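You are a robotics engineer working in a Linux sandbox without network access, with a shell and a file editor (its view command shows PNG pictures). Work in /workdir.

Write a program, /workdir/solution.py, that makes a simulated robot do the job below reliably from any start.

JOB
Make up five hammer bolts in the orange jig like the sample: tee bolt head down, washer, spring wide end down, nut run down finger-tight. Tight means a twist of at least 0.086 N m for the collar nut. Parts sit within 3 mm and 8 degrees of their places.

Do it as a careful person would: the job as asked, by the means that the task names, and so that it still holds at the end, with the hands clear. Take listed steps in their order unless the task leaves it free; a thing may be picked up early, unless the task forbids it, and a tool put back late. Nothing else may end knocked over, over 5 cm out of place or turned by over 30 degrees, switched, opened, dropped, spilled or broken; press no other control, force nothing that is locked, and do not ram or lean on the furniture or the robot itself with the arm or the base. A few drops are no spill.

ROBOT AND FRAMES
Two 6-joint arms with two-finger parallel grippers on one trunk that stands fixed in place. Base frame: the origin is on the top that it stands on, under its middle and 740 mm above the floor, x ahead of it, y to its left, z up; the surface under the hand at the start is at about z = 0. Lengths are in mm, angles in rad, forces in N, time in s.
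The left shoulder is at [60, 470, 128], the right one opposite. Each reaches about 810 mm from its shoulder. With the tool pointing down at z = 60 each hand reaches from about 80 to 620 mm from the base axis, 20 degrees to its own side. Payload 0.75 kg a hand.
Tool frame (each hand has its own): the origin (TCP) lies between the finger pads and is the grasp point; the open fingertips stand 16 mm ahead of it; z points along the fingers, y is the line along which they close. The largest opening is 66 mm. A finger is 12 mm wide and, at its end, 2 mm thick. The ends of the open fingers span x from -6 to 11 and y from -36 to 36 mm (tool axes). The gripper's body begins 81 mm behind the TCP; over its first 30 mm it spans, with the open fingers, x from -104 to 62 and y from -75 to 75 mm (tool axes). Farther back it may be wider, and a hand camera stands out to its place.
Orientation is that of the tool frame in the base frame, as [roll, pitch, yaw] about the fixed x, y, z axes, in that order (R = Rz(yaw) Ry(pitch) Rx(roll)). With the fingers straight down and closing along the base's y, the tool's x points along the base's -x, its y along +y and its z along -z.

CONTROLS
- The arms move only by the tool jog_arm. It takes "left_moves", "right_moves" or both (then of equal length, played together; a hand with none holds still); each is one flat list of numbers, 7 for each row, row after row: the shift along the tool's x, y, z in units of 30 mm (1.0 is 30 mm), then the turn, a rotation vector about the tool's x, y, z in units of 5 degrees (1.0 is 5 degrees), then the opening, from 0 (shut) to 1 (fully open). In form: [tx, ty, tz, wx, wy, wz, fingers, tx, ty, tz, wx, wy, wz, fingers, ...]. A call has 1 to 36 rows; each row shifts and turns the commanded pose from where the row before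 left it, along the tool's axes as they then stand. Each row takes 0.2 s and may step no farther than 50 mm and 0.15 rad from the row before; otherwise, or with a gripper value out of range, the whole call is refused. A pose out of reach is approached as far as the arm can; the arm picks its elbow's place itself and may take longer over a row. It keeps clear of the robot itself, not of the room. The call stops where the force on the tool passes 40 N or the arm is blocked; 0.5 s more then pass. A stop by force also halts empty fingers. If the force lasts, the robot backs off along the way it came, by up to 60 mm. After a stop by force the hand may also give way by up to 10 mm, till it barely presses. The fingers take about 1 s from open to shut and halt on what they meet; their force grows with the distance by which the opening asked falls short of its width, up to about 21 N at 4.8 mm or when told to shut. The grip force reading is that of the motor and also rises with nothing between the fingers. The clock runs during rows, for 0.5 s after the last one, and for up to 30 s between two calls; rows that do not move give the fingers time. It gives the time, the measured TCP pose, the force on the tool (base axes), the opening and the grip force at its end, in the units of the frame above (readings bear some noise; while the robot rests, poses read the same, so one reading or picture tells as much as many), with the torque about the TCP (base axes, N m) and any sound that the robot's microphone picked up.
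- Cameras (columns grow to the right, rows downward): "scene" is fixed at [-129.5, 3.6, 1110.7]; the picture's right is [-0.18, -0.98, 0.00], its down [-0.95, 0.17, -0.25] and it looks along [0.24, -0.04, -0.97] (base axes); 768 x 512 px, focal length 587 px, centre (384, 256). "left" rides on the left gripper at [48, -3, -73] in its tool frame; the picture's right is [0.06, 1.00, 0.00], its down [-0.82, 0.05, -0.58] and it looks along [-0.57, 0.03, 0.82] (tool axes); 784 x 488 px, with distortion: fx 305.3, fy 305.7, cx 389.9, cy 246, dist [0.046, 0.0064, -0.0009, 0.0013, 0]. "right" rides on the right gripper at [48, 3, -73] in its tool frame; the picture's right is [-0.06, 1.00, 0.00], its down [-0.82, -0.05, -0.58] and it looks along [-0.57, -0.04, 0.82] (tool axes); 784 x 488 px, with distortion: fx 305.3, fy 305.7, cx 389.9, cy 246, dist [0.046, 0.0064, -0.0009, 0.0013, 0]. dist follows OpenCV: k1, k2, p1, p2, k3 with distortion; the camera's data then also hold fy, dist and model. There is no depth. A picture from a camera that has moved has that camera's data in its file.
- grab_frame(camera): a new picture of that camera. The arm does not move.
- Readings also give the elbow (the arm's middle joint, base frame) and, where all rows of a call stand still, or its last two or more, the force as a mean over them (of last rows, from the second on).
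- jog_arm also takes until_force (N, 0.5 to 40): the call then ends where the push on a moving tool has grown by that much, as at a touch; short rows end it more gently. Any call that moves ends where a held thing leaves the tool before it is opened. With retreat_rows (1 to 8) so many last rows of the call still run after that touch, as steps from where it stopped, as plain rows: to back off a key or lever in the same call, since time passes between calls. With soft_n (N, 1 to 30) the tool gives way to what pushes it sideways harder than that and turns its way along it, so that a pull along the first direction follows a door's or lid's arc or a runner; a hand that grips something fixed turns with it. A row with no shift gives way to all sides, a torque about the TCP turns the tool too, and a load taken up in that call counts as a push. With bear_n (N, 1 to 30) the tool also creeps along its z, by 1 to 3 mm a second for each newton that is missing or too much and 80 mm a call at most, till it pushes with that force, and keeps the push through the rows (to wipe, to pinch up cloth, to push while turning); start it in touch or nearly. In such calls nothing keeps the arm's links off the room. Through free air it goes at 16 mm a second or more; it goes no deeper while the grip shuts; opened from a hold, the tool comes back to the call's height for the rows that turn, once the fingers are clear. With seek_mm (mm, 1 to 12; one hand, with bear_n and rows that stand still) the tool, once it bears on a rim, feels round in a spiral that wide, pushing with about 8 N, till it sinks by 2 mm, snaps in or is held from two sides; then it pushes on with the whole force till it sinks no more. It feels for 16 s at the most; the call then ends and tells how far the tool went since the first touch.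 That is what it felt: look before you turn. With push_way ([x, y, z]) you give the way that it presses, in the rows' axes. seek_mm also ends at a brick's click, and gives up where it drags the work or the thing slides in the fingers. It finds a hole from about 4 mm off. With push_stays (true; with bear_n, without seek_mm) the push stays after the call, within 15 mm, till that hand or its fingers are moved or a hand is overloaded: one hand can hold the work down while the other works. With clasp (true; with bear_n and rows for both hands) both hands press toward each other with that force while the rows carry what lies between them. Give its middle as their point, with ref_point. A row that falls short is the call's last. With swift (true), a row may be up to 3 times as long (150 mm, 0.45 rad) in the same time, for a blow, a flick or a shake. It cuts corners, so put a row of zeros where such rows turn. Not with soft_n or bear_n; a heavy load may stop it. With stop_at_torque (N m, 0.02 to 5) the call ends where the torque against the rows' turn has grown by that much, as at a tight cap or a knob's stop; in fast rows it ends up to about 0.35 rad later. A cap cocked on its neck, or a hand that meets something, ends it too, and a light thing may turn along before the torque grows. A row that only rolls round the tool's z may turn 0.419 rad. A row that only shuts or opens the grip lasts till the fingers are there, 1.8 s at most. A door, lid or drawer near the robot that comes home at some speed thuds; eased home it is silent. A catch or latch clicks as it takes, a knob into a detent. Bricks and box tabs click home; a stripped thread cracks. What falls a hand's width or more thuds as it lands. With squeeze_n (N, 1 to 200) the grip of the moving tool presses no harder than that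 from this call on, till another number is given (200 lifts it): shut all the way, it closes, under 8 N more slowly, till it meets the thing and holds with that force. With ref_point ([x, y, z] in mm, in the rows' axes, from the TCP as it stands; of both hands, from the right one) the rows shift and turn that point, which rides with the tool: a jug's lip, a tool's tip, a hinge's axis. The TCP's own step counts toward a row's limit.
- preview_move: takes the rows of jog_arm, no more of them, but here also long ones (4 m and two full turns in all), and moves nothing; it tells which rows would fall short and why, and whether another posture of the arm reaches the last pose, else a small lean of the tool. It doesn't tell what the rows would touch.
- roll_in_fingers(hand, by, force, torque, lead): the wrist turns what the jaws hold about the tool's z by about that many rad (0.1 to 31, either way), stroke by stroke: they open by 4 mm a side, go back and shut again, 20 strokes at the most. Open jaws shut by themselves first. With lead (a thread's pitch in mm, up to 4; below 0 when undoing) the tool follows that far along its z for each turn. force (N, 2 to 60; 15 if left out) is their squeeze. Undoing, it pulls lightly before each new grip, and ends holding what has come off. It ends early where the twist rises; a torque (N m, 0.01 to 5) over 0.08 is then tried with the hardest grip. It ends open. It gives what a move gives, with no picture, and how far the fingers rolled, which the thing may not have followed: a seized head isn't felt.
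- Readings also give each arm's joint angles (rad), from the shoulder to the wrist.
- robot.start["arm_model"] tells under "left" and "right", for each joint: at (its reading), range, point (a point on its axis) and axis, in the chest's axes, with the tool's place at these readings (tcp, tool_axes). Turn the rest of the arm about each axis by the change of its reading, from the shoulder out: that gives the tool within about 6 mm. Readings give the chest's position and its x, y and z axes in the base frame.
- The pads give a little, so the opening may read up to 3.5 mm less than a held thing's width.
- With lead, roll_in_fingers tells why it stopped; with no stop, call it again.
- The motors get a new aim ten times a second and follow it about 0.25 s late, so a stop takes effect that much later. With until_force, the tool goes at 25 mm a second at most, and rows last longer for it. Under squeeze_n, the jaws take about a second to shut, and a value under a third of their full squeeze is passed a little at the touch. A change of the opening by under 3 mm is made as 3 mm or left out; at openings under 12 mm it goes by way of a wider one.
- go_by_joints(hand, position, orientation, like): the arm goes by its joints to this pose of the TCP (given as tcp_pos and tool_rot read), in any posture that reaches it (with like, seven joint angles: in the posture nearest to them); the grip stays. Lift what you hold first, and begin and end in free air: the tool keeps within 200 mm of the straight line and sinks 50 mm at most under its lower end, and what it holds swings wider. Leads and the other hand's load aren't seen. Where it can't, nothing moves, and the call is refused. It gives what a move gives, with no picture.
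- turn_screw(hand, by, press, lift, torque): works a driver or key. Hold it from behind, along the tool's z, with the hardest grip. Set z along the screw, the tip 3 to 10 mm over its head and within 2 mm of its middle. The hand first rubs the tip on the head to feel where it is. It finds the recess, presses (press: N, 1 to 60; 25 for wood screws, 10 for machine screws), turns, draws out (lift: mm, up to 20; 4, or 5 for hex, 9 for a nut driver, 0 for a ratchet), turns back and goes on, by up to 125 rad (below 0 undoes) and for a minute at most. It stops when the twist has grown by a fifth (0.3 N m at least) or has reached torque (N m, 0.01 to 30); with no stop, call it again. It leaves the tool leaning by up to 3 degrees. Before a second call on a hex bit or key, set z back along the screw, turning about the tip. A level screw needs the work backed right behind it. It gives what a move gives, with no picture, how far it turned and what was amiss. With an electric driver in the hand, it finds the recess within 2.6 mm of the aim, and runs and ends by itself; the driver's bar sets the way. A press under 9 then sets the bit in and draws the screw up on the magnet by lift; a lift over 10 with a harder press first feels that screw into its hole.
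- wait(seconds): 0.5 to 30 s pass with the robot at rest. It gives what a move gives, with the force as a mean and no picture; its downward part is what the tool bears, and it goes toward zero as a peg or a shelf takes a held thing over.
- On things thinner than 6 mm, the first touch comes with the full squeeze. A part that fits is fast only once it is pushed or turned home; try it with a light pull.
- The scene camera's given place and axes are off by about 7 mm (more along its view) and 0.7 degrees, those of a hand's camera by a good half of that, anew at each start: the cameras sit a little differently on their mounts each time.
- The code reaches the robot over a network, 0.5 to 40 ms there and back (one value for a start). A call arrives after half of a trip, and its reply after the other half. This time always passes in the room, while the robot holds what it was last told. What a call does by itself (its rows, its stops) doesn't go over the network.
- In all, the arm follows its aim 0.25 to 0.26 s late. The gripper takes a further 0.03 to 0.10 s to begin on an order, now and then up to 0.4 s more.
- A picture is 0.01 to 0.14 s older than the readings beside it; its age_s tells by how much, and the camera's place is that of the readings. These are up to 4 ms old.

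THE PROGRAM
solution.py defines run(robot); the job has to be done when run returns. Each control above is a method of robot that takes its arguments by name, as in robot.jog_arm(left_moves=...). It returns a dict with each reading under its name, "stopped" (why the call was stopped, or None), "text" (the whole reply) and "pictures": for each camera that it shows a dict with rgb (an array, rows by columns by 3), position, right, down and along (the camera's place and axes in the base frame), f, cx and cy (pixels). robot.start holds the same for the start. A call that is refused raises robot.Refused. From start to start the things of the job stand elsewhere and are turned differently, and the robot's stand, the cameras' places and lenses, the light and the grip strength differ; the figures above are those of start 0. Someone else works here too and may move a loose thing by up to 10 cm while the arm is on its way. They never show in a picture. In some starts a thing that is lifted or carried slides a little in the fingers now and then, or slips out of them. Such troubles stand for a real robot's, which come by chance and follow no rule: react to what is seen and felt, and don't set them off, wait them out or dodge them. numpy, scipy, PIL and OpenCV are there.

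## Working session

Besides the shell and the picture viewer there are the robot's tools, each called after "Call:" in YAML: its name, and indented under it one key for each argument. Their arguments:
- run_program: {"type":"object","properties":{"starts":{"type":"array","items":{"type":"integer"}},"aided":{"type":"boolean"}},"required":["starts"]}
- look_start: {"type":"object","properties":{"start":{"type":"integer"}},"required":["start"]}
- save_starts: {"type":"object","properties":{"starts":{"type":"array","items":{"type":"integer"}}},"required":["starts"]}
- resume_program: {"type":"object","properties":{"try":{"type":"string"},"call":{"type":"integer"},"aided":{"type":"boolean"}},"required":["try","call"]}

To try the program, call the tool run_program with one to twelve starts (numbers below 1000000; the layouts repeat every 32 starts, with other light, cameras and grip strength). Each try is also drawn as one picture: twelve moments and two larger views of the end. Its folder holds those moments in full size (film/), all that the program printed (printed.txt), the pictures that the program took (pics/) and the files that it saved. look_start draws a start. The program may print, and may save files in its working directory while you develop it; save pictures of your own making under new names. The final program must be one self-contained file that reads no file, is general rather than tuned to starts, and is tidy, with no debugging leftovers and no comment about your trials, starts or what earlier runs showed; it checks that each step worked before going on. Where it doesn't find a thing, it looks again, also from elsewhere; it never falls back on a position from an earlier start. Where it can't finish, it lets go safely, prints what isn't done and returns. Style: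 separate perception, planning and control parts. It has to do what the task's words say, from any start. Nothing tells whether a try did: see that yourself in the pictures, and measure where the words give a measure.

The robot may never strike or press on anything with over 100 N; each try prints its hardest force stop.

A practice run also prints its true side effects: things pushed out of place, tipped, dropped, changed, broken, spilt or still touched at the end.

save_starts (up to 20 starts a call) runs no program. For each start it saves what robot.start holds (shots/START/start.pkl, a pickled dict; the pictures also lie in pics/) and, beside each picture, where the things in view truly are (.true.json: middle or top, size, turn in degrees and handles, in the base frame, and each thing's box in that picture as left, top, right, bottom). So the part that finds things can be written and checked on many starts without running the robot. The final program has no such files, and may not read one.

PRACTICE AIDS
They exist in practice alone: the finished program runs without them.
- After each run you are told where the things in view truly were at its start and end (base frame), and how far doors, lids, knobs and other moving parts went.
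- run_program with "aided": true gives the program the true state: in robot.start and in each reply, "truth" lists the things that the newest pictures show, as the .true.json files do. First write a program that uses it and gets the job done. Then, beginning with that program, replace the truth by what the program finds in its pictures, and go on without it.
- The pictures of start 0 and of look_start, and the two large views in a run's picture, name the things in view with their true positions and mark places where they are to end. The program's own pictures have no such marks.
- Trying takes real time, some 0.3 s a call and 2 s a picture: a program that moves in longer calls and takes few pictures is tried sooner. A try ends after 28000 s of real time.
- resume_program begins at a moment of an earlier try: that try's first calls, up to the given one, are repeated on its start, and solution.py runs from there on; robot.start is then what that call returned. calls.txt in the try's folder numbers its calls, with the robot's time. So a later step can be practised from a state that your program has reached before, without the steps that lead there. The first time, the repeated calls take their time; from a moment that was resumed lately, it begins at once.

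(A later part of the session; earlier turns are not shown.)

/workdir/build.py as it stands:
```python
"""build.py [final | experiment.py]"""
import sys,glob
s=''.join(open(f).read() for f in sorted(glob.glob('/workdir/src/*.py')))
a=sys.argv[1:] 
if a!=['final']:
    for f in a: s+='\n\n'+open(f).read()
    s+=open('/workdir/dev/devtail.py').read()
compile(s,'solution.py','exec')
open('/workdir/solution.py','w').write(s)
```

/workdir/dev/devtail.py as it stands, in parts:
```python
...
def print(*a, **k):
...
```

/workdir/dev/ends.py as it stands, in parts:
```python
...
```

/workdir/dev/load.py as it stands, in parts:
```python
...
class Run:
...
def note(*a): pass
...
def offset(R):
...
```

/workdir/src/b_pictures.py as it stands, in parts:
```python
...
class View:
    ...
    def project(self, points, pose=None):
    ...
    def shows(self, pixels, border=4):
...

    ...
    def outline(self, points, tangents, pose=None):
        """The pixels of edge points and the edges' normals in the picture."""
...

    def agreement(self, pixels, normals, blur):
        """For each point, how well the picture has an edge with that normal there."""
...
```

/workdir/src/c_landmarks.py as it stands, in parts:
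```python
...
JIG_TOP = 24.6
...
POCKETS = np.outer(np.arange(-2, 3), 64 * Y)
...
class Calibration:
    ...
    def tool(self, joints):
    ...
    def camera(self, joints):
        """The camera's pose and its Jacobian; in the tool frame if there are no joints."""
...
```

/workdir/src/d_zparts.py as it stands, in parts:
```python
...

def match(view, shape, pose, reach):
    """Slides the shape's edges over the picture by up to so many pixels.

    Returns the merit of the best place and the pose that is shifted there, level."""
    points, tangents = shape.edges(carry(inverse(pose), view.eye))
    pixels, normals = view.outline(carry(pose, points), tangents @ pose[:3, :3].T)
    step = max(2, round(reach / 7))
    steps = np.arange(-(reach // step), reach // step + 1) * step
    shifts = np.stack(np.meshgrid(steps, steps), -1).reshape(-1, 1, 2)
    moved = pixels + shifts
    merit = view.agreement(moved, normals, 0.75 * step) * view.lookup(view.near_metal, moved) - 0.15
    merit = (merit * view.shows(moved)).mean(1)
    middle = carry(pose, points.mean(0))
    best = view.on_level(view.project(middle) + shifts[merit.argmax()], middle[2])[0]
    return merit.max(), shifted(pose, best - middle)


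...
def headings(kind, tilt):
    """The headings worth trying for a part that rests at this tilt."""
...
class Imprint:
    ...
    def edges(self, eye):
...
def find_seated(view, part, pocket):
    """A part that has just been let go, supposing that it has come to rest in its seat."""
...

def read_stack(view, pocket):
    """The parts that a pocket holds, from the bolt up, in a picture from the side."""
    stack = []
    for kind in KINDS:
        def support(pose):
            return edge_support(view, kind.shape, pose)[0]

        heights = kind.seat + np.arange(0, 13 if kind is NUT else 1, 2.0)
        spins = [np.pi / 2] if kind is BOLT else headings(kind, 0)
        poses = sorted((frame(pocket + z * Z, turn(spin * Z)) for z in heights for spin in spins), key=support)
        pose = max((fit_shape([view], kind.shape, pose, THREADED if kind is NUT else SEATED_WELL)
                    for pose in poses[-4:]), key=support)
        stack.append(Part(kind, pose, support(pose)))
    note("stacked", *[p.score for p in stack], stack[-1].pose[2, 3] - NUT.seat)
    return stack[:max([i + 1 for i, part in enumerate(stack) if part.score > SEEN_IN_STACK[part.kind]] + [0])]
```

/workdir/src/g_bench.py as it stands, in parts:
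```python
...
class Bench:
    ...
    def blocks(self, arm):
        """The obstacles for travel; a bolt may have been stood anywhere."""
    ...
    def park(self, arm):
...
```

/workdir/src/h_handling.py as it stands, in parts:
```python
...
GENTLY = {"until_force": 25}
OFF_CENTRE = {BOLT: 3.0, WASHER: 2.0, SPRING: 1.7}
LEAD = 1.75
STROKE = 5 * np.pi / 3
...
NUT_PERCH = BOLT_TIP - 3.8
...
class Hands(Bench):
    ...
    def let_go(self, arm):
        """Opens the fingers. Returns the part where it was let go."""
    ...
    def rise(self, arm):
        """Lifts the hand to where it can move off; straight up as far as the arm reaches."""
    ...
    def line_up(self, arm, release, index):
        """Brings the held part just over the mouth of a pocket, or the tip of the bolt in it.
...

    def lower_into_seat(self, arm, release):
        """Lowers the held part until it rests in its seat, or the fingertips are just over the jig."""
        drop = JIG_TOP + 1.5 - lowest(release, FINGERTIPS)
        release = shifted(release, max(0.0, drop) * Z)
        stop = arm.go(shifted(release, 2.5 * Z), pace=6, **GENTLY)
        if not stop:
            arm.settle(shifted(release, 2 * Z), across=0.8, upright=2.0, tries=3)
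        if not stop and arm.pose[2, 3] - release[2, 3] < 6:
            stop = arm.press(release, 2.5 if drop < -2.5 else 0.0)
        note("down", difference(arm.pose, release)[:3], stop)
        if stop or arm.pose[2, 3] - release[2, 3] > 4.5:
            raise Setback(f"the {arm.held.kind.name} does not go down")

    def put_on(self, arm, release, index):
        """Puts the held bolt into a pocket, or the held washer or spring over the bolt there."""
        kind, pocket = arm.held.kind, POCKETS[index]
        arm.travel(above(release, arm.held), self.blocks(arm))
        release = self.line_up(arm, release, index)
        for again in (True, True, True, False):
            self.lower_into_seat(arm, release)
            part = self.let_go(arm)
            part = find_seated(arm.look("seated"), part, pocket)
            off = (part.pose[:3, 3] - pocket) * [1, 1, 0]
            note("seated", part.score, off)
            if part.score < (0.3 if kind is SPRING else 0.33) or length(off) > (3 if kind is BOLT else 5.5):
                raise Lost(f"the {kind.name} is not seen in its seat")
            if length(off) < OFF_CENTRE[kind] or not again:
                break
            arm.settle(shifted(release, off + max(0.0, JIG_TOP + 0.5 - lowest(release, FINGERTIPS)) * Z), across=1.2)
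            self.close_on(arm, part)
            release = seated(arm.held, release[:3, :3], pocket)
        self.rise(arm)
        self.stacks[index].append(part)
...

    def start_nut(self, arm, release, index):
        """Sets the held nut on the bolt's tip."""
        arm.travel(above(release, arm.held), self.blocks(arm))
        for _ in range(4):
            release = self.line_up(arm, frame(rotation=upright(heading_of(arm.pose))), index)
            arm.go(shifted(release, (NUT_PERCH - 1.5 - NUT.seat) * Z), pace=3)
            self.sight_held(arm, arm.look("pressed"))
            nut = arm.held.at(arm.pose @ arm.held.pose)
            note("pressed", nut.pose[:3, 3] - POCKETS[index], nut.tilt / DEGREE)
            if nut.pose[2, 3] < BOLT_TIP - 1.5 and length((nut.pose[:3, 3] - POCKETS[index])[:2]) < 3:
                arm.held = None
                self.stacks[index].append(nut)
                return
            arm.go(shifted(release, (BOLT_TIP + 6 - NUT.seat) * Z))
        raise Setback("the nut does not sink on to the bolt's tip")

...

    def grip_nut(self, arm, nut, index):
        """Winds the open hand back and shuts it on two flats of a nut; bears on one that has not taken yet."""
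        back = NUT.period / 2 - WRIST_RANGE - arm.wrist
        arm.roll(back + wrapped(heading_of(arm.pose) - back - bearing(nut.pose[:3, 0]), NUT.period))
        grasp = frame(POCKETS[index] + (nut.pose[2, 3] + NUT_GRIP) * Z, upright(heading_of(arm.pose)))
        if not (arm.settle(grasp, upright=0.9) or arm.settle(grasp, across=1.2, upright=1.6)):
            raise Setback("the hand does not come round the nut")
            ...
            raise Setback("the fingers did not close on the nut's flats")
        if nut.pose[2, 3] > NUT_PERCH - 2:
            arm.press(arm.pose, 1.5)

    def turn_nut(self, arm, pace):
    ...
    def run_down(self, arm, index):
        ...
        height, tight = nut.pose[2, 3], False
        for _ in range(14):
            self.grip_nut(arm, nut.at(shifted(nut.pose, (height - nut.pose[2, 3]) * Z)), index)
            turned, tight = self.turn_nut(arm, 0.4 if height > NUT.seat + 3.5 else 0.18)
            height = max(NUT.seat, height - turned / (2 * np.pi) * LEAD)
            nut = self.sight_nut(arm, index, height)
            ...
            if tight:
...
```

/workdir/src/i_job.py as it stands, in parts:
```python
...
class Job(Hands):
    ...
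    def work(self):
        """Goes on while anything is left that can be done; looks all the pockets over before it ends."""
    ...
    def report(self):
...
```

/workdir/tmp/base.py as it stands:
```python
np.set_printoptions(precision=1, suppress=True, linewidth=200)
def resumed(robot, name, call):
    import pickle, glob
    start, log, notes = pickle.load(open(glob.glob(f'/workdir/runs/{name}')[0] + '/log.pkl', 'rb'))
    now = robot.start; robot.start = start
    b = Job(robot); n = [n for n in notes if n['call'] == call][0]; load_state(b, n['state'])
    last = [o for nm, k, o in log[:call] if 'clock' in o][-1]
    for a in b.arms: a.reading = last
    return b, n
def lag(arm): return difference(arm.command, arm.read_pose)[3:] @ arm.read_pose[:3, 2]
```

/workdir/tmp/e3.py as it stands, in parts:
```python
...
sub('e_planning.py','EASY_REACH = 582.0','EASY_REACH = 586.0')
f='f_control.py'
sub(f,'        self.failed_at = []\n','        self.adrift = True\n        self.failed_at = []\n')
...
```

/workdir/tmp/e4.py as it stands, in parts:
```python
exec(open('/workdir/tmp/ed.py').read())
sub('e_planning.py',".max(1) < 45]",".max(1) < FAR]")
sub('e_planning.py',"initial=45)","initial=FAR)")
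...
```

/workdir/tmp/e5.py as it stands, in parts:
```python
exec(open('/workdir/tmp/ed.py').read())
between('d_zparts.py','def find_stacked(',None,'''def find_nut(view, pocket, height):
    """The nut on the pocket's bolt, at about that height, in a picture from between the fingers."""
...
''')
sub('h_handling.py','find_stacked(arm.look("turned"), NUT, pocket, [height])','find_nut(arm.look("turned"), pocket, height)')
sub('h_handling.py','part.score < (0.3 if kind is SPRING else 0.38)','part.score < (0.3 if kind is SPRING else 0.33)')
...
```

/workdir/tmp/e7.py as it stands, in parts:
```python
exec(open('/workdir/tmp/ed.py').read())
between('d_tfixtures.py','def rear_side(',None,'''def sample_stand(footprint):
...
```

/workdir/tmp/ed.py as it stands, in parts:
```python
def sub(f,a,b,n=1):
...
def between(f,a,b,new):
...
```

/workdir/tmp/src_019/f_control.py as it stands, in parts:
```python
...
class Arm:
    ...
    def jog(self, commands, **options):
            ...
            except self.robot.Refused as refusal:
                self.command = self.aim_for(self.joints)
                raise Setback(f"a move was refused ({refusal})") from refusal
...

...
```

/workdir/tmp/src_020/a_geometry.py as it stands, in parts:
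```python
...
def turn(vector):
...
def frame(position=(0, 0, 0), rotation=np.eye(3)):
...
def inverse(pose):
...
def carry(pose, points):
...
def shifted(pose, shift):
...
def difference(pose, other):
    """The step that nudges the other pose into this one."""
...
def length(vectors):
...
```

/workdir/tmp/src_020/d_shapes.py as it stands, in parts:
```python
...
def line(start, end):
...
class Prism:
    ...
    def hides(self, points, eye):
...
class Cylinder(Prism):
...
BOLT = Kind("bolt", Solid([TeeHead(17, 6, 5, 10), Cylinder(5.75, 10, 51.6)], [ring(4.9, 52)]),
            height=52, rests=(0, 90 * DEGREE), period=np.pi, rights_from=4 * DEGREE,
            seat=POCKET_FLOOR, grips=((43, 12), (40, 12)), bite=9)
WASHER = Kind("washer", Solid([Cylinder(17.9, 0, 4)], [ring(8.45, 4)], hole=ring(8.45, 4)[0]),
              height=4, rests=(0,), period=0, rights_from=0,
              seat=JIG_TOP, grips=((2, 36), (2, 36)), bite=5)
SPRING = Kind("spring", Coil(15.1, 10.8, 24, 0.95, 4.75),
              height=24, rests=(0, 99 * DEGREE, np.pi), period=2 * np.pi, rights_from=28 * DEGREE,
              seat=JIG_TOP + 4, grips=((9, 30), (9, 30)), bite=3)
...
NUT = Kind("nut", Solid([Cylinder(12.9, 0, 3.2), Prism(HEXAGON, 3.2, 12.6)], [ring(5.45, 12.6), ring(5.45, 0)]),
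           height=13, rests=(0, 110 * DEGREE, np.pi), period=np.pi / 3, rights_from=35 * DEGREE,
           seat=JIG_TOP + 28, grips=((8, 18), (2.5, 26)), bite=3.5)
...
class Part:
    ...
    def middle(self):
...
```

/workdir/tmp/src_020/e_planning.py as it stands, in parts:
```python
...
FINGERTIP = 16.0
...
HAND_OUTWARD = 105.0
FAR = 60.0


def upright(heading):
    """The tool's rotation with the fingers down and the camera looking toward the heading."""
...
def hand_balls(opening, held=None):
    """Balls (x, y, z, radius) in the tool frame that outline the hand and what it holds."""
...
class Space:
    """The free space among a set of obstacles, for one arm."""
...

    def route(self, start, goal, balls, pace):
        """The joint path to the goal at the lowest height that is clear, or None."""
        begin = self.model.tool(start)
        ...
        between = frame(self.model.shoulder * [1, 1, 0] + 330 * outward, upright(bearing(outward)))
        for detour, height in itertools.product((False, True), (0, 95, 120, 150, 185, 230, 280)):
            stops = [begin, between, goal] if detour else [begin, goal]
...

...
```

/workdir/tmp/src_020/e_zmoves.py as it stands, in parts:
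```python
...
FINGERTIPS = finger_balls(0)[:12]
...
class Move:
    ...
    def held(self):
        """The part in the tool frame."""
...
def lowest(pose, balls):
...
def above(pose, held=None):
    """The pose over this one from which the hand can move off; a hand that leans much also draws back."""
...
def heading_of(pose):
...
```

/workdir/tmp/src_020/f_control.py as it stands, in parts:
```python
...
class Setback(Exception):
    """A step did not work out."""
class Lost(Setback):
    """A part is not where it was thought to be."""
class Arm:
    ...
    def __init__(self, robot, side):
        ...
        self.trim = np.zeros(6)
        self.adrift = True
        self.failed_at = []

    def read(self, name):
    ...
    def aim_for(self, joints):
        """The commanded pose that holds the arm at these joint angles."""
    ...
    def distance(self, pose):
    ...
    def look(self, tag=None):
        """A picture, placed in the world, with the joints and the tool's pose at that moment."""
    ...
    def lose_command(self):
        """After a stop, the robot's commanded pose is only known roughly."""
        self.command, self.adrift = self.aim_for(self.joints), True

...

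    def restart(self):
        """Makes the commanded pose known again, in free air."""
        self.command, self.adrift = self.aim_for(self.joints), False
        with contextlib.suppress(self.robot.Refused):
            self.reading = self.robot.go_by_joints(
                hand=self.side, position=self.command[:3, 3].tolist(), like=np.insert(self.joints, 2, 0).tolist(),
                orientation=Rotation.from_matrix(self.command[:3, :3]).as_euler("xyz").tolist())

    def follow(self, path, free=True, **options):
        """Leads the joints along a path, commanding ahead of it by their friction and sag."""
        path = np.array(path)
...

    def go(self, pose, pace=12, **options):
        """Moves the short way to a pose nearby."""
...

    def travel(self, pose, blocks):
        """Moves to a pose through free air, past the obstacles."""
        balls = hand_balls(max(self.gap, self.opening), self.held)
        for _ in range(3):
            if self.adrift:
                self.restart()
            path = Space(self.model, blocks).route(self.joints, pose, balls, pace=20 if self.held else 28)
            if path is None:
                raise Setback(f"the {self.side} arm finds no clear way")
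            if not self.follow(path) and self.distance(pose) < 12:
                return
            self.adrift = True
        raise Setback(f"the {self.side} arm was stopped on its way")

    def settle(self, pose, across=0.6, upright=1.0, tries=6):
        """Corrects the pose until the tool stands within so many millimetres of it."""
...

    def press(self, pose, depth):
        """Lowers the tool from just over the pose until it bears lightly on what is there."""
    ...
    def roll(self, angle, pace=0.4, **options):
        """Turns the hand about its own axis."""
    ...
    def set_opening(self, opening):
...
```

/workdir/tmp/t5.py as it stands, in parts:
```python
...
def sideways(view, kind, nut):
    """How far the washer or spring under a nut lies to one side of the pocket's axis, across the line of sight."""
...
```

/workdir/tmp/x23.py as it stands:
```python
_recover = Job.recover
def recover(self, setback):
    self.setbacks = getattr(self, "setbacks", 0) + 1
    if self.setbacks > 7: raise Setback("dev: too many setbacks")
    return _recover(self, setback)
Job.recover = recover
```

View /workdir/tmp/a.png

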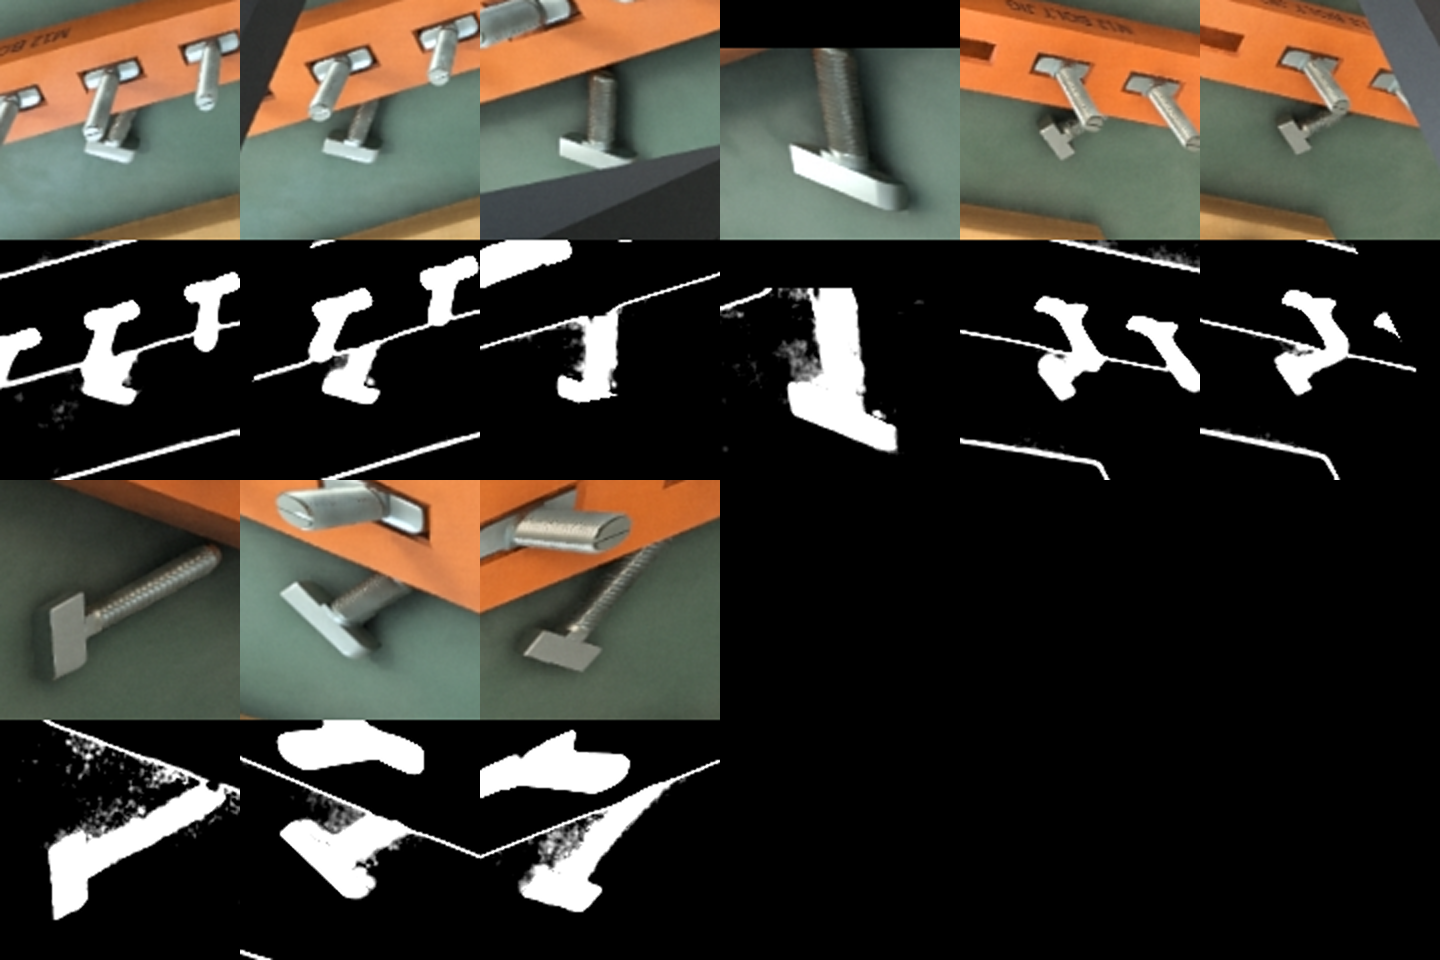

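```bash
cd /workdir && grep -E "nut |stroke|step" runs/020_start31/notes.txt | sed -n 1,26p | cut -c1-110; cat > tmp/e1.py <<'EOF'
exec(open('/workdir/tmp/ed.py').read())
# perception
sub('d_zparts.py','''def read_stack(view, pocket):''','''def sideways(view, kind, pocket, nut):
    """How far the washer or the spring under a nut lies off the pocket's axis, along the fingers' closing line."""
    screens = [Cylinder(13.5, nut.pose[2, 3], 80), Cylinder(10 if kind is WASHER else 6.5, 0, 80)]
    shifts = np.array([[x, y, 0] for x, y in itertools.product(np.arange(-4, 4.1, 0.4), repeat=2)])
    merits = []
    for spin in headings(kind, 0):
        pose = frame(pocket + kind.seat * Z, turn(spin * Z))
        points, tangents = edges_at(view, kind.shape, pose)
        seen = ~np.any([screen.hides(points - pocket, view.eye - pocket) for screen in screens], axis=0)
        pixels, normals = view.project(points[seen] + shifts[:, None]), view.outline(points[seen], tangents[seen])[1]
        merits.append((view.agreement(pixels, normals, 0.8) * view.shows(pixels)).mean(1))
    return shifts[np.max(merits, axis=0).argmax()] @ view.tool[:3, 1]


def read_stack(view, pocket):''')
sub('d_zparts.py','''def match(view, shape, pose, reach):''','''def edges_at(view, shape, pose):
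    """The points and tangents, in the world, of the edges that a shape at this pose turns to the camera."""
    points, tangents = shape.edges(carry(inverse(pose), view.eye))
    return carry(pose, points), tangents @ pose[:3, :3].T


def match(view, shape, pose, reach):''')
sub('d_zparts.py','''    points, tangents = shape.edges(carry(inverse(pose), view.eye))
    pixels, normals = view.outline(carry(pose, points), tangents @ pose[:3, :3].T)
    step =''','''    points, tangents = edges_at(view, shape, pose)
    pixels, normals = view.outline(points, tangents)
    step =''')
sub('d_zparts.py','''    middle = carry(pose, points.mean(0))''','''    middle = points.mean(0)''')
sub('d_zparts.py','''    points, tangents = shape.edges(carry(inverse(pose), view.eye))
    pixels, normals = view.outline(carry(pose, points), tangents @ pose[:3, :3].T)
    shown =''','''    pixels, normals = view.outline(*edges_at(view, shape, pose))
    shown =''')
# planning
sub('e_planning.py','''    def route(self, start, goal, balls, pace):
        """The joint path to the goal at the lowest height that is clear, or None."""''','''    def route(self, start, goal, balls, pace, heights):
        """The joint path to the goal at the first of the heights that is clear, or None."""''')
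sub('e_planning.py','(False, True), (0, 95, 120, 150, 185, 230, 280))','(False, True), heights)')
sub('e_planning.py','FAR = 60.0\n','FAR = 60.0\nTRAVEL_HEIGHTS = (0, 95, 120, 150, 185, 230, 280)\n')
# control
sub('f_control.py','        self.adrift = True\n        self.failed_at','        self.failed_at')
sub('f_control.py','self.command, self.adrift = self.aim_for(self.joints), True','self.command = self.aim_for(self.joints)')
between('f_control.py','    def restart(self):','    def follow(','''    def restart(self):
        """Tells the robot its commanded pose afresh, in free air; rows alone let it drift."""
        command = self.aim_for(self.joints)
        with contextlib.suppress(self.robot.Refused):
            self.reading = self.robot.go_by_joints(
                hand=self.side, position=command[:3, 3].tolist(), like=np.insert(self.joints, 2, 0).tolist(),
                orientation=Rotation.from_matrix(command[:3, :3]).as_euler("xyz").tolist())
            self.command = command

''')
between('f_control.py','    def travel(self','    def settle(','''    def travel(self, pose, blocks):
        """Moves to a pose through free air, past the obstacles; takes a higher way if it is stopped."""
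        space, balls = Space(self.model, blocks), hand_balls(max(self.gap, self.opening), self.held)
        for heights in (TRAVEL_HEIGHTS, TRAVEL_HEIGHTS[4:]):
            self.restart()
            path = space.route(self.joints, pose, balls, 20 if self.held else 28, heights)
            if path is None:
                raise Setback(f"the {self.side} arm finds no clear way")
            stop = self.follow(path)
            if self.distance(pose) < 12:
                return self.restart() if stop else None
        raise Setback(f"the {self.side} arm was stopped on its way")

''')
# handling
sub('h_handling.py','OFF_CENTRE = {BOLT: 3.0, WASHER: 2.0, SPRING: 1.7}\n','''OFF_CENTRE = 1.1
# To centre a part in the stack: the height of the fingertips, and the opening that just fits it there.
GAUGES = {WASHER: (WASHER.seat + 1.8, 35.7), SPRING: (SPRING.seat + 4, 29.4)}
''')
between('h_handling.py','    def lower_into_seat(','    def start_nut(','''    def lower_into_seat(self, arm, release):
        """Lowers the held part to its seat, or the fingertips to just over the jig. Returns whether it got there."""
        drop = JIG_TOP + 1.5 - lowest(release, FINGERTIPS)
        release = shifted(release, max(0.0, drop) * Z)
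        stop = arm.go(shifted(release, 2.5 * Z), pace=6, **GENTLY)
        if not stop and arm.pose[2, 3] - release[2, 3] < 7:
            arm.settle(shifted(release, 2 * Z), across=0.8, upright=2.0, tries=3)
            stop = arm.press(release, 2.5 if drop < -2.5 else 0.0)
        note("down", difference(arm.pose, release)[:3], stop)
        return not stop and arm.pose[2, 3] - release[2, 3] < 4.5

    def put_on(self, arm, release, index):
        """Puts the held bolt into a pocket, or the held washer or spring over the bolt there."""
        kind, pocket = arm.held.kind, POCKETS[index]
        arm.travel(above(release, arm.held), self.blocks(arm))
        for _ in range(3):
            release = self.line_up(arm, release, index)
            if self.lower_into_seat(arm, release):
                break
            self.rise(arm)
        else:
            raise Setback(f"the {kind.name} does not go down")
        part = self.let_go(arm)
        part = find_seated(arm.look("seated"), part, pocket)
        note("seated", part.score, part.pose[:3, 3] - pocket)
        if part.score < 0.3 or length((part.pose[:3, 3] - pocket)[:2]) > (3 if kind is BOLT else 5.5):
            raise Lost(f"the {kind.name} is not seen in its seat")
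        self.rise(arm)
        self.stacks[index].append(part)
        self.unsure.discard(index)

''')
sub('h_handling.py','''    def grip_nut(self, arm, nut, index):
        """Winds the open hand back and shuts it on two flats of a nut; bears on one that has not taken yet."""''','''    def gauge(self, arm, kind, pocket):
        """Closes the fingers round a washer or spring in the stack just so far that it slides to the middle."""
        height, width = GAUGES[kind]
        top = arm.pose
        low = frame(pocket + (height + FINGERTIP) * Z, upright(heading_of(top)))
        arm.opening = width + 12
        if not arm.go(shifted(low, 3 * Z), pace=6, **GENTLY) and arm.settle(low, tries=8):
            arm.set_opening(width)
        note("gauge", kind.name, difference(arm.pose, low)[:3], arm.gap)
        arm.opening = width + 12
        arm.go(top, pace=8)

    def centre_stack(self, arm, nut, index):
        """Looks from two sides at the washer and the spring under a loose nut, and centres them."""
        pocket = POCKETS[index]
        for _ in range(2):
            arm.roll(-np.sign(arm.wrist) * np.pi / 2)
            view = arm.look("centre")
            for kind, allowed in itertools.product(GAUGES, (OFF_CENTRE, 2 * OFF_CENTRE)):
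                note("side", kind.name, sideways(view, kind, pocket, nut)) if allowed == OFF_CENTRE else None
                if abs(sideways(view, kind, pocket, nut)) > allowed:
                    self.gauge(arm, kind, pocket)
                    view = arm.look("centre")

    def grip_nut(self, arm, nut, index):
        """Winds the open hand back, shuts it on two flats of a nut and bears on it, to follow it down."""''')
sub('h_handling.py','''        if nut.pose[2, 3] > NUT_PERCH - 2:
            arm.press(arm.pose, 1.5)
''','''        arm.press(arm.pose, 2.0)
''')
sub('h_handling.py','''        for _ in range(14):
            self.grip_nut(''','''        for _ in range(14):
            if height < NUT.seat + 1.5:
                self.centre_stack(arm, nut, index)
            self.grip_nut(''')
EOF
python3 tmp/e1.py && grep -n adrift src/*.py dev/*.py
```

```text
598 DIRECT nut right [200.3 -344.4 5.3] 0 0.00
601 loose nut 0.79 [0.6 1.1 0.7] -0.73 0.94
614 nut 0.57 [0.5 0.4 10.0] 9.60 1.23 0.66
619 stroke 4.97 0.05 0.00 81.32
621 nut 0.49 [0.3 -0.4 7.7] 8.63 1.19 0.85
626 stroke 5.22 0.03 0.00 79.27
628 nut 0.50 [0.1 0.3 6.7] 6.71 1.25 1.25
636 stroke 5.22 0.03 0.00 80.25
638 nut 0.56 [0.2 -0.3 4.7] 5.27 1.23 1.27
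644 stroke 5.22 0.06 0.00 78.76
646 nut 0.55 [0.4 0.4 3.5] 3.52 1.13 1.24
650 stroke 5.22 0.02 0.00 76.72
652 nut 0.55 [0.2 -0.7 1.9] 2.07 0.73 1.69
658 stroke 5.23 0.08 0.00 75.72
660 nut 0.58 [0.4 0.6 1.1] 0.55 0.95 1.43
664 stroke 5.23 0.06 0.00 75.00
666 nut 0.57 [0.6 0.6 -0.4] 0.00 1.44 1.08
672 stroke 1.53 -0.05 0.00 73.64 stop
673 step 1.57 0.06 0.00
674 step 1.60 0.34 0.00
677 nut 0.56 [0.6 -0.2 -0.2] 0.00 0.95 2.41
678 DIRECT nut right [87.1 -199.6 6.6] 1 0.00
681 loose nut 0.82 [-0.0 0.8 -0.4] -0.46 0.50
695 nut 0.55 [0.9 0.9 9.8] 9.60 1.38 0.36
705 stroke 4.89 0.05 0.00 80.76
707 nut 0.48 [0.7 -0.0 7.8] 8.40 1.26 1.28
```

```bash
cd /workdir && cat > tmp/res.py <<'EOF'
def go_on(robot, name, call, prepare=None):
    job, n = resumed(robot, name, call)
    job.calibrate = lambda: None
    if prepare: prepare(job)
    try:
        job.work(); job.park(job.active)
    except Setback as s:
        print('Giving up', s)
    job.report()
EOF
cat > tmp/x24.py <<'EOF'
def run(robot): go_on(robot, '020_start31', 601)
EOF
python3 - <<'EOF'
exec(open('/workdir/dev/load.py').read())
R=Run('020_start31');print([(n['call'],n['tag']) for n in R.notes if 590<n['call']<612])
EOF
python3 build.py tmp/base.py tmp/res.py tmp/x23.py tmp/x24.py; ls runs/020_start31; sed -n 598,603p runs/020_start31/calls.txt | cut -c1-150
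```

```text
[(591, 'over'), (597, 'seated'), (601, 'hover'), (605, 'low'), (609, 'over')]
calls.txt
film
film.png
log.pkl
notes.txt
pics
printed.txt
solution.py
598 958.9 s jog_arm
599 964.6 s jog_arm
600 968.7 s jog_arm
601 968.8 s grab_frame
602 974.3 s jog_arm
603 975.5 s jog_arm
```

Call:
resume_program:
  try: "020_start31"
  call: 601
  aided: true

```text
start 31: the program ran to its end; ended at 1960 s after 719 calls; force stops 0; side effects: none; picture: runs/021_start31/film.png
truly, at the start (base frame, mm): tee bolt middle [215.0, 345.0, 32.0], turned -90.0 degrees; wide washer middle [350.0, 345.0, 20.0], turned -90.0 degrees; cone spring middle [216.0, -225.0, 12.0], turned -72.0 degrees; tee bolt middle [215.0, 285.0, 32.0], turned -90.0 degrees; wide washer middle [350.0, 285.0, 20.0], turned -90.0 degrees; cone spring middle [172.0, -284.0, 12.0], turned -12.0 degrees; tee bolt middle [134.0, 141.0, 26.0], turned 160.0 degrees; wide washer middle [350.0, 225.0, 20.0], turned -90.0 degrees; cone spring middle [133.0, -357.0, 12.0], turned 73.0 degrees; tee bolt middle [59.0, 289.0, 26.0], turned 56.0 degrees; wide washer middle [410.0, 315.0, 20.0], turned -90.0 degrees; cone spring middle [301.0, -244.0, 12.0], turned 130.0 degrees; tee bolt middle [275.0, 255.0, 32.0], turned -90.0 degrees; wide washer middle [410.0, 255.0, 20.0], turned -90.0 degrees; cone spring middle [296.0, -343.0, 12.0], turned -165.0 degrees; collar nut middle [476.0, -202.0, 7.0], turned -65.0 degrees
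truly, at the end (base frame, mm): tee bolt middle [310.0, -19.0, 40.0], turned -93.0 degrees; wide washer middle [310.0, -20.0, 27.0], turned -133.0 degrees; cone spring middle [310.0, -22.0, 40.0], turned -83.0 degrees; tee bolt middle [310.0, 109.0, 40.0], turned -93.0 degrees; wide washer middle [310.0, 108.0, 27.0], turned -118.0 degrees; cone spring middle [310.0, -149.0, 40.0], turned 0.0 degrees; tee bolt middle [310.0, 44.0, 40.0], turned 87.0 degrees; wide washer middle [310.0, 44.0, 27.0], turned -115.0 degrees; cone spring middle [310.0, 109.0, 40.0], turned 135.0 degrees; tee bolt middle [310.0, -148.0, 40.0], turned 87.0 degrees; wide washer middle [309.0, -148.0, 27.0], turned -175.0 degrees; cone spring middle [310.0, -84.0, 40.0], turned 149.0 degrees; tee bolt middle [310.0, -84.0, 40.0], turned -93.0 degrees; wide washer middle [310.0, -85.0, 27.0], turned -123.0 degrees; cone spring middle [310.0, 44.0, 40.0], turned -123.0 degrees; collar nut middle [310.0, -19.0, 58.0], turned -14.0 degrees
All five hammer bolts are made up.
calls 719 cpu 51 wall 490
```

```bash
cd /workdir && grep -E "side|gauge|PRINT|!!|step|STACK" runs/021_start31/notes.txt | cut -c1-70 | awk '{printf "%s | ", $0} END {print ""}'; grep -E "nut |stroke" runs/021_start31/notes.txt | sed -n 3,21p | cut -c1-70; python3 dev/ends.py 021_start31
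```

```text
72 side washer -0.77 | 72 side spring -0.95 | 74 side washer 0.00 | 74 side spring 1.58 | 81 gauge spring [0.1 0.1 0.6] 29.40 | 92 side washer -0.39 | 92 side spring -0.62 | 94 side washer 0.00 | 94 side spring -0.51 | 101 step 1.51 0.04 0.00 | 102 step 1.56 0.10 0.00 | 103 step 1.59 0.39 0.00 | 186 side washer -0.72 | 186 side spring -0.63 | 188 side washer -0.07 | 188 side spring 1.35 | 191 gauge spring [0.5 0.6 1.2] 29.40 | 203 side washer -0.40 | 203 side spring 0.18 | 205 side washer -0.33 | 205 side spring 0.20 | 213 step 0.59 0.04 0.00 | 214 step 0.64 0.13 0.00 | 215 step 0.66 0.30 0.00 | 298 side washer 0.88 | 298 side spring 2.35 | 304 gauge spring [0.7 -0.1 -0.4] 29.40 | 308 side washer -0.22 | 308 side spring -1.02 | 317 side washer 1.23 | 320 gauge washer [0.3 -0.3 0.8] 35.80 | 322 side spring -0.69 | 324 side washer 0.04 | 324 side spring -1.43 | 329 gauge spring [0.3 -0.3 -0.5] 29.40 | 336 step 1.67 0.02 0.00 | 337 step 1.71 0.17 0.00 | 338 step 1.74 0.22 0.00 | 340 step 1.76 0.24 0.00 | 504 side washer 0.01 | 504 side spring -0.52 | 506 side washer -0.17 | 506 side spring -0.04 | 516 side washer 0.16 | 516 side spring -0.55 | 518 side washer -0.37 | 518 side spring 0.58 | 524 step 1.86 0.00 0.00 | 525 step 1.91 0.25 0.00 | 527 step 1.92 0.35 0.00 | 662 side washer -0.14 | 662 side spring -1.08 | 664 side washer 0.21 | 664 side spring 1.29 | 669 gauge spring [0.4 -0.3 0.9] 29.80 | 682 side washer 0.21 | 682 side spring 0.20 | 684 side washer -0.14 | 684 side spring 1.09 | 691 step 1.75 0.09 0.00 | 692 step 1.79 0.27 0.00 | 694 step 1.81 0.33 0.00 | 703 STACK 0 4 4 | 706 STACK 1 4 4 | 709 STACK 2 4 4 | 714 STACK 3 4 4 | 717 STACK 4 4 4 | 719 PRINT All five hammer bolts are made up. | 719 PRINT calls 719 cpu 51 wall 490 | 
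19 nut 0.58 [-0.3 -0.6 10.0] 9.60 0.79 0.05
26 stroke 4.97 -0.02 0.00 81.93
28 nut 0.49 [0.5 0.2 7.9] 8.57 0.68 -0.58
33 stroke 5.21 0.07 0.00 79.47
35 nut 0.50 [0.4 0.4 6.5] 6.80 0.41 1.34
40 stroke 5.23 0.04 0.00 78.72
42 nut 0.52 [0.3 -0.1 4.9] 5.18 0.85 1.55
47 stroke 5.23 0.02 0.00 76.47
49 nut 0.52 [0.3 0.2 3.6] 3.58 1.02 0.74
57 stroke 5.23 0.03 0.00 75.38
59 nut 0.53 [0.4 0.9 2.3] 2.12 0.86 1.73
68 stroke 5.23 0.03 0.00 73.53
70 nut 0.54 [0.3 0.1 1.0] 0.77 1.14 1.28
88 stroke 5.23 0.07 0.00 72.60
90 nut 0.51 [0.4 0.5 -0.3] 0.00 0.54 0.68
100 stroke 1.48 -0.02 0.00 72.19 stop
106 nut 0.54 [0.6 0.9 -0.9] 0.00 0.73 1.54
107 DIRECT nut right [87.1 -199.6 6.6] 1 0.00
110 loose nut 0.81 [0.2 0.8 -0.5] -0.55 0.65
021_start31 b 0.0 0.0 1.0 0.0 1.0 | w 1.0 1.0 0.0 0.0 0.0 | s 1.0 0.0 2.0 0.0 1.0 | n - - 1.0 - - z [58]
```

```bash
cd /workdir && cat > tmp/t6.py <<'EOF'
exec(open('/workdir/dev/load.py').read())
for r in sys.argv[1:]:
    R=Run(r);off=offset(Run(r.replace('021','020')));last=None
    for n in R.notes:
        if n['tag'] in('turned','centre'):
            i=np.argmin(length(POCKETS[:,:2]-n['tool'][:2,3]));T={}
            for t in n['truth'] or []:
                c=np.array(t['centre'])+off-POCKETS[i]
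                if length(c[:2])<8: T[t['name'].split()[-1]]=c[:2]
            if i!=last: print('\n',i,end=': ');last=i
            print(n['tag'][0],*['%d,%d'%tuple(T[k]) if k in T else '-' for k in('spring',)],end=' | ')
EOF
python3 tmp/t6.py 021_start31
```

```text
 0: t -3,-1 | t -2,0 | t -2,0 | t -2,-1 | t -2,-1 | t -2,0 | t -2,-1 | c -2,-1 | c -2,-1 | c 0,-1 | t 0,-1 | c 0,-1 | c 0,-1 | t 0,-1 | 
 1: t 0,0 | t 0,1 | t 0,0 | t 0,1 | t 0,1 | t -1,0 | t -1,0 | t -1,0 | c -1,0 | c -1,0 | c 0,0 | t 1,0 | c 1,0 | c 1,0 | t 0,0 | 
 2: t 1,1 | t 2,1 | t 2,2 | t 2,2 | t 2,2 | t 1,1 | t 2,2 | c 2,2 | c 1,0 | c 1,0 | t 1,0 | c 1,0 | c 1,-2 | c 1,-2 | c 0,-2 | t 0,-2 | 
 4: t 0,1 | t 0,0 | t 0,1 | t -1,1 | t 0,0 | t 0,1 | t 0,1 | c 0,1 | c 0,1 | t 0,0 | c 0,0 | c 0,0 | t 0,1 | 
 3: t 0,3 | t 0,2 | t 0,2 | t 0,2 | t 0,2 | t 0,1 | t 0,2 | c 0,2 | c 0,2 | c 0,0 | t 0,0 | c 0,0 | c 0,0 | t 0,0 | 
```

```bash
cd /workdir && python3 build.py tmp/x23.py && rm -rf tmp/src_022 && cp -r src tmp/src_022
```

```text
(no output)
```

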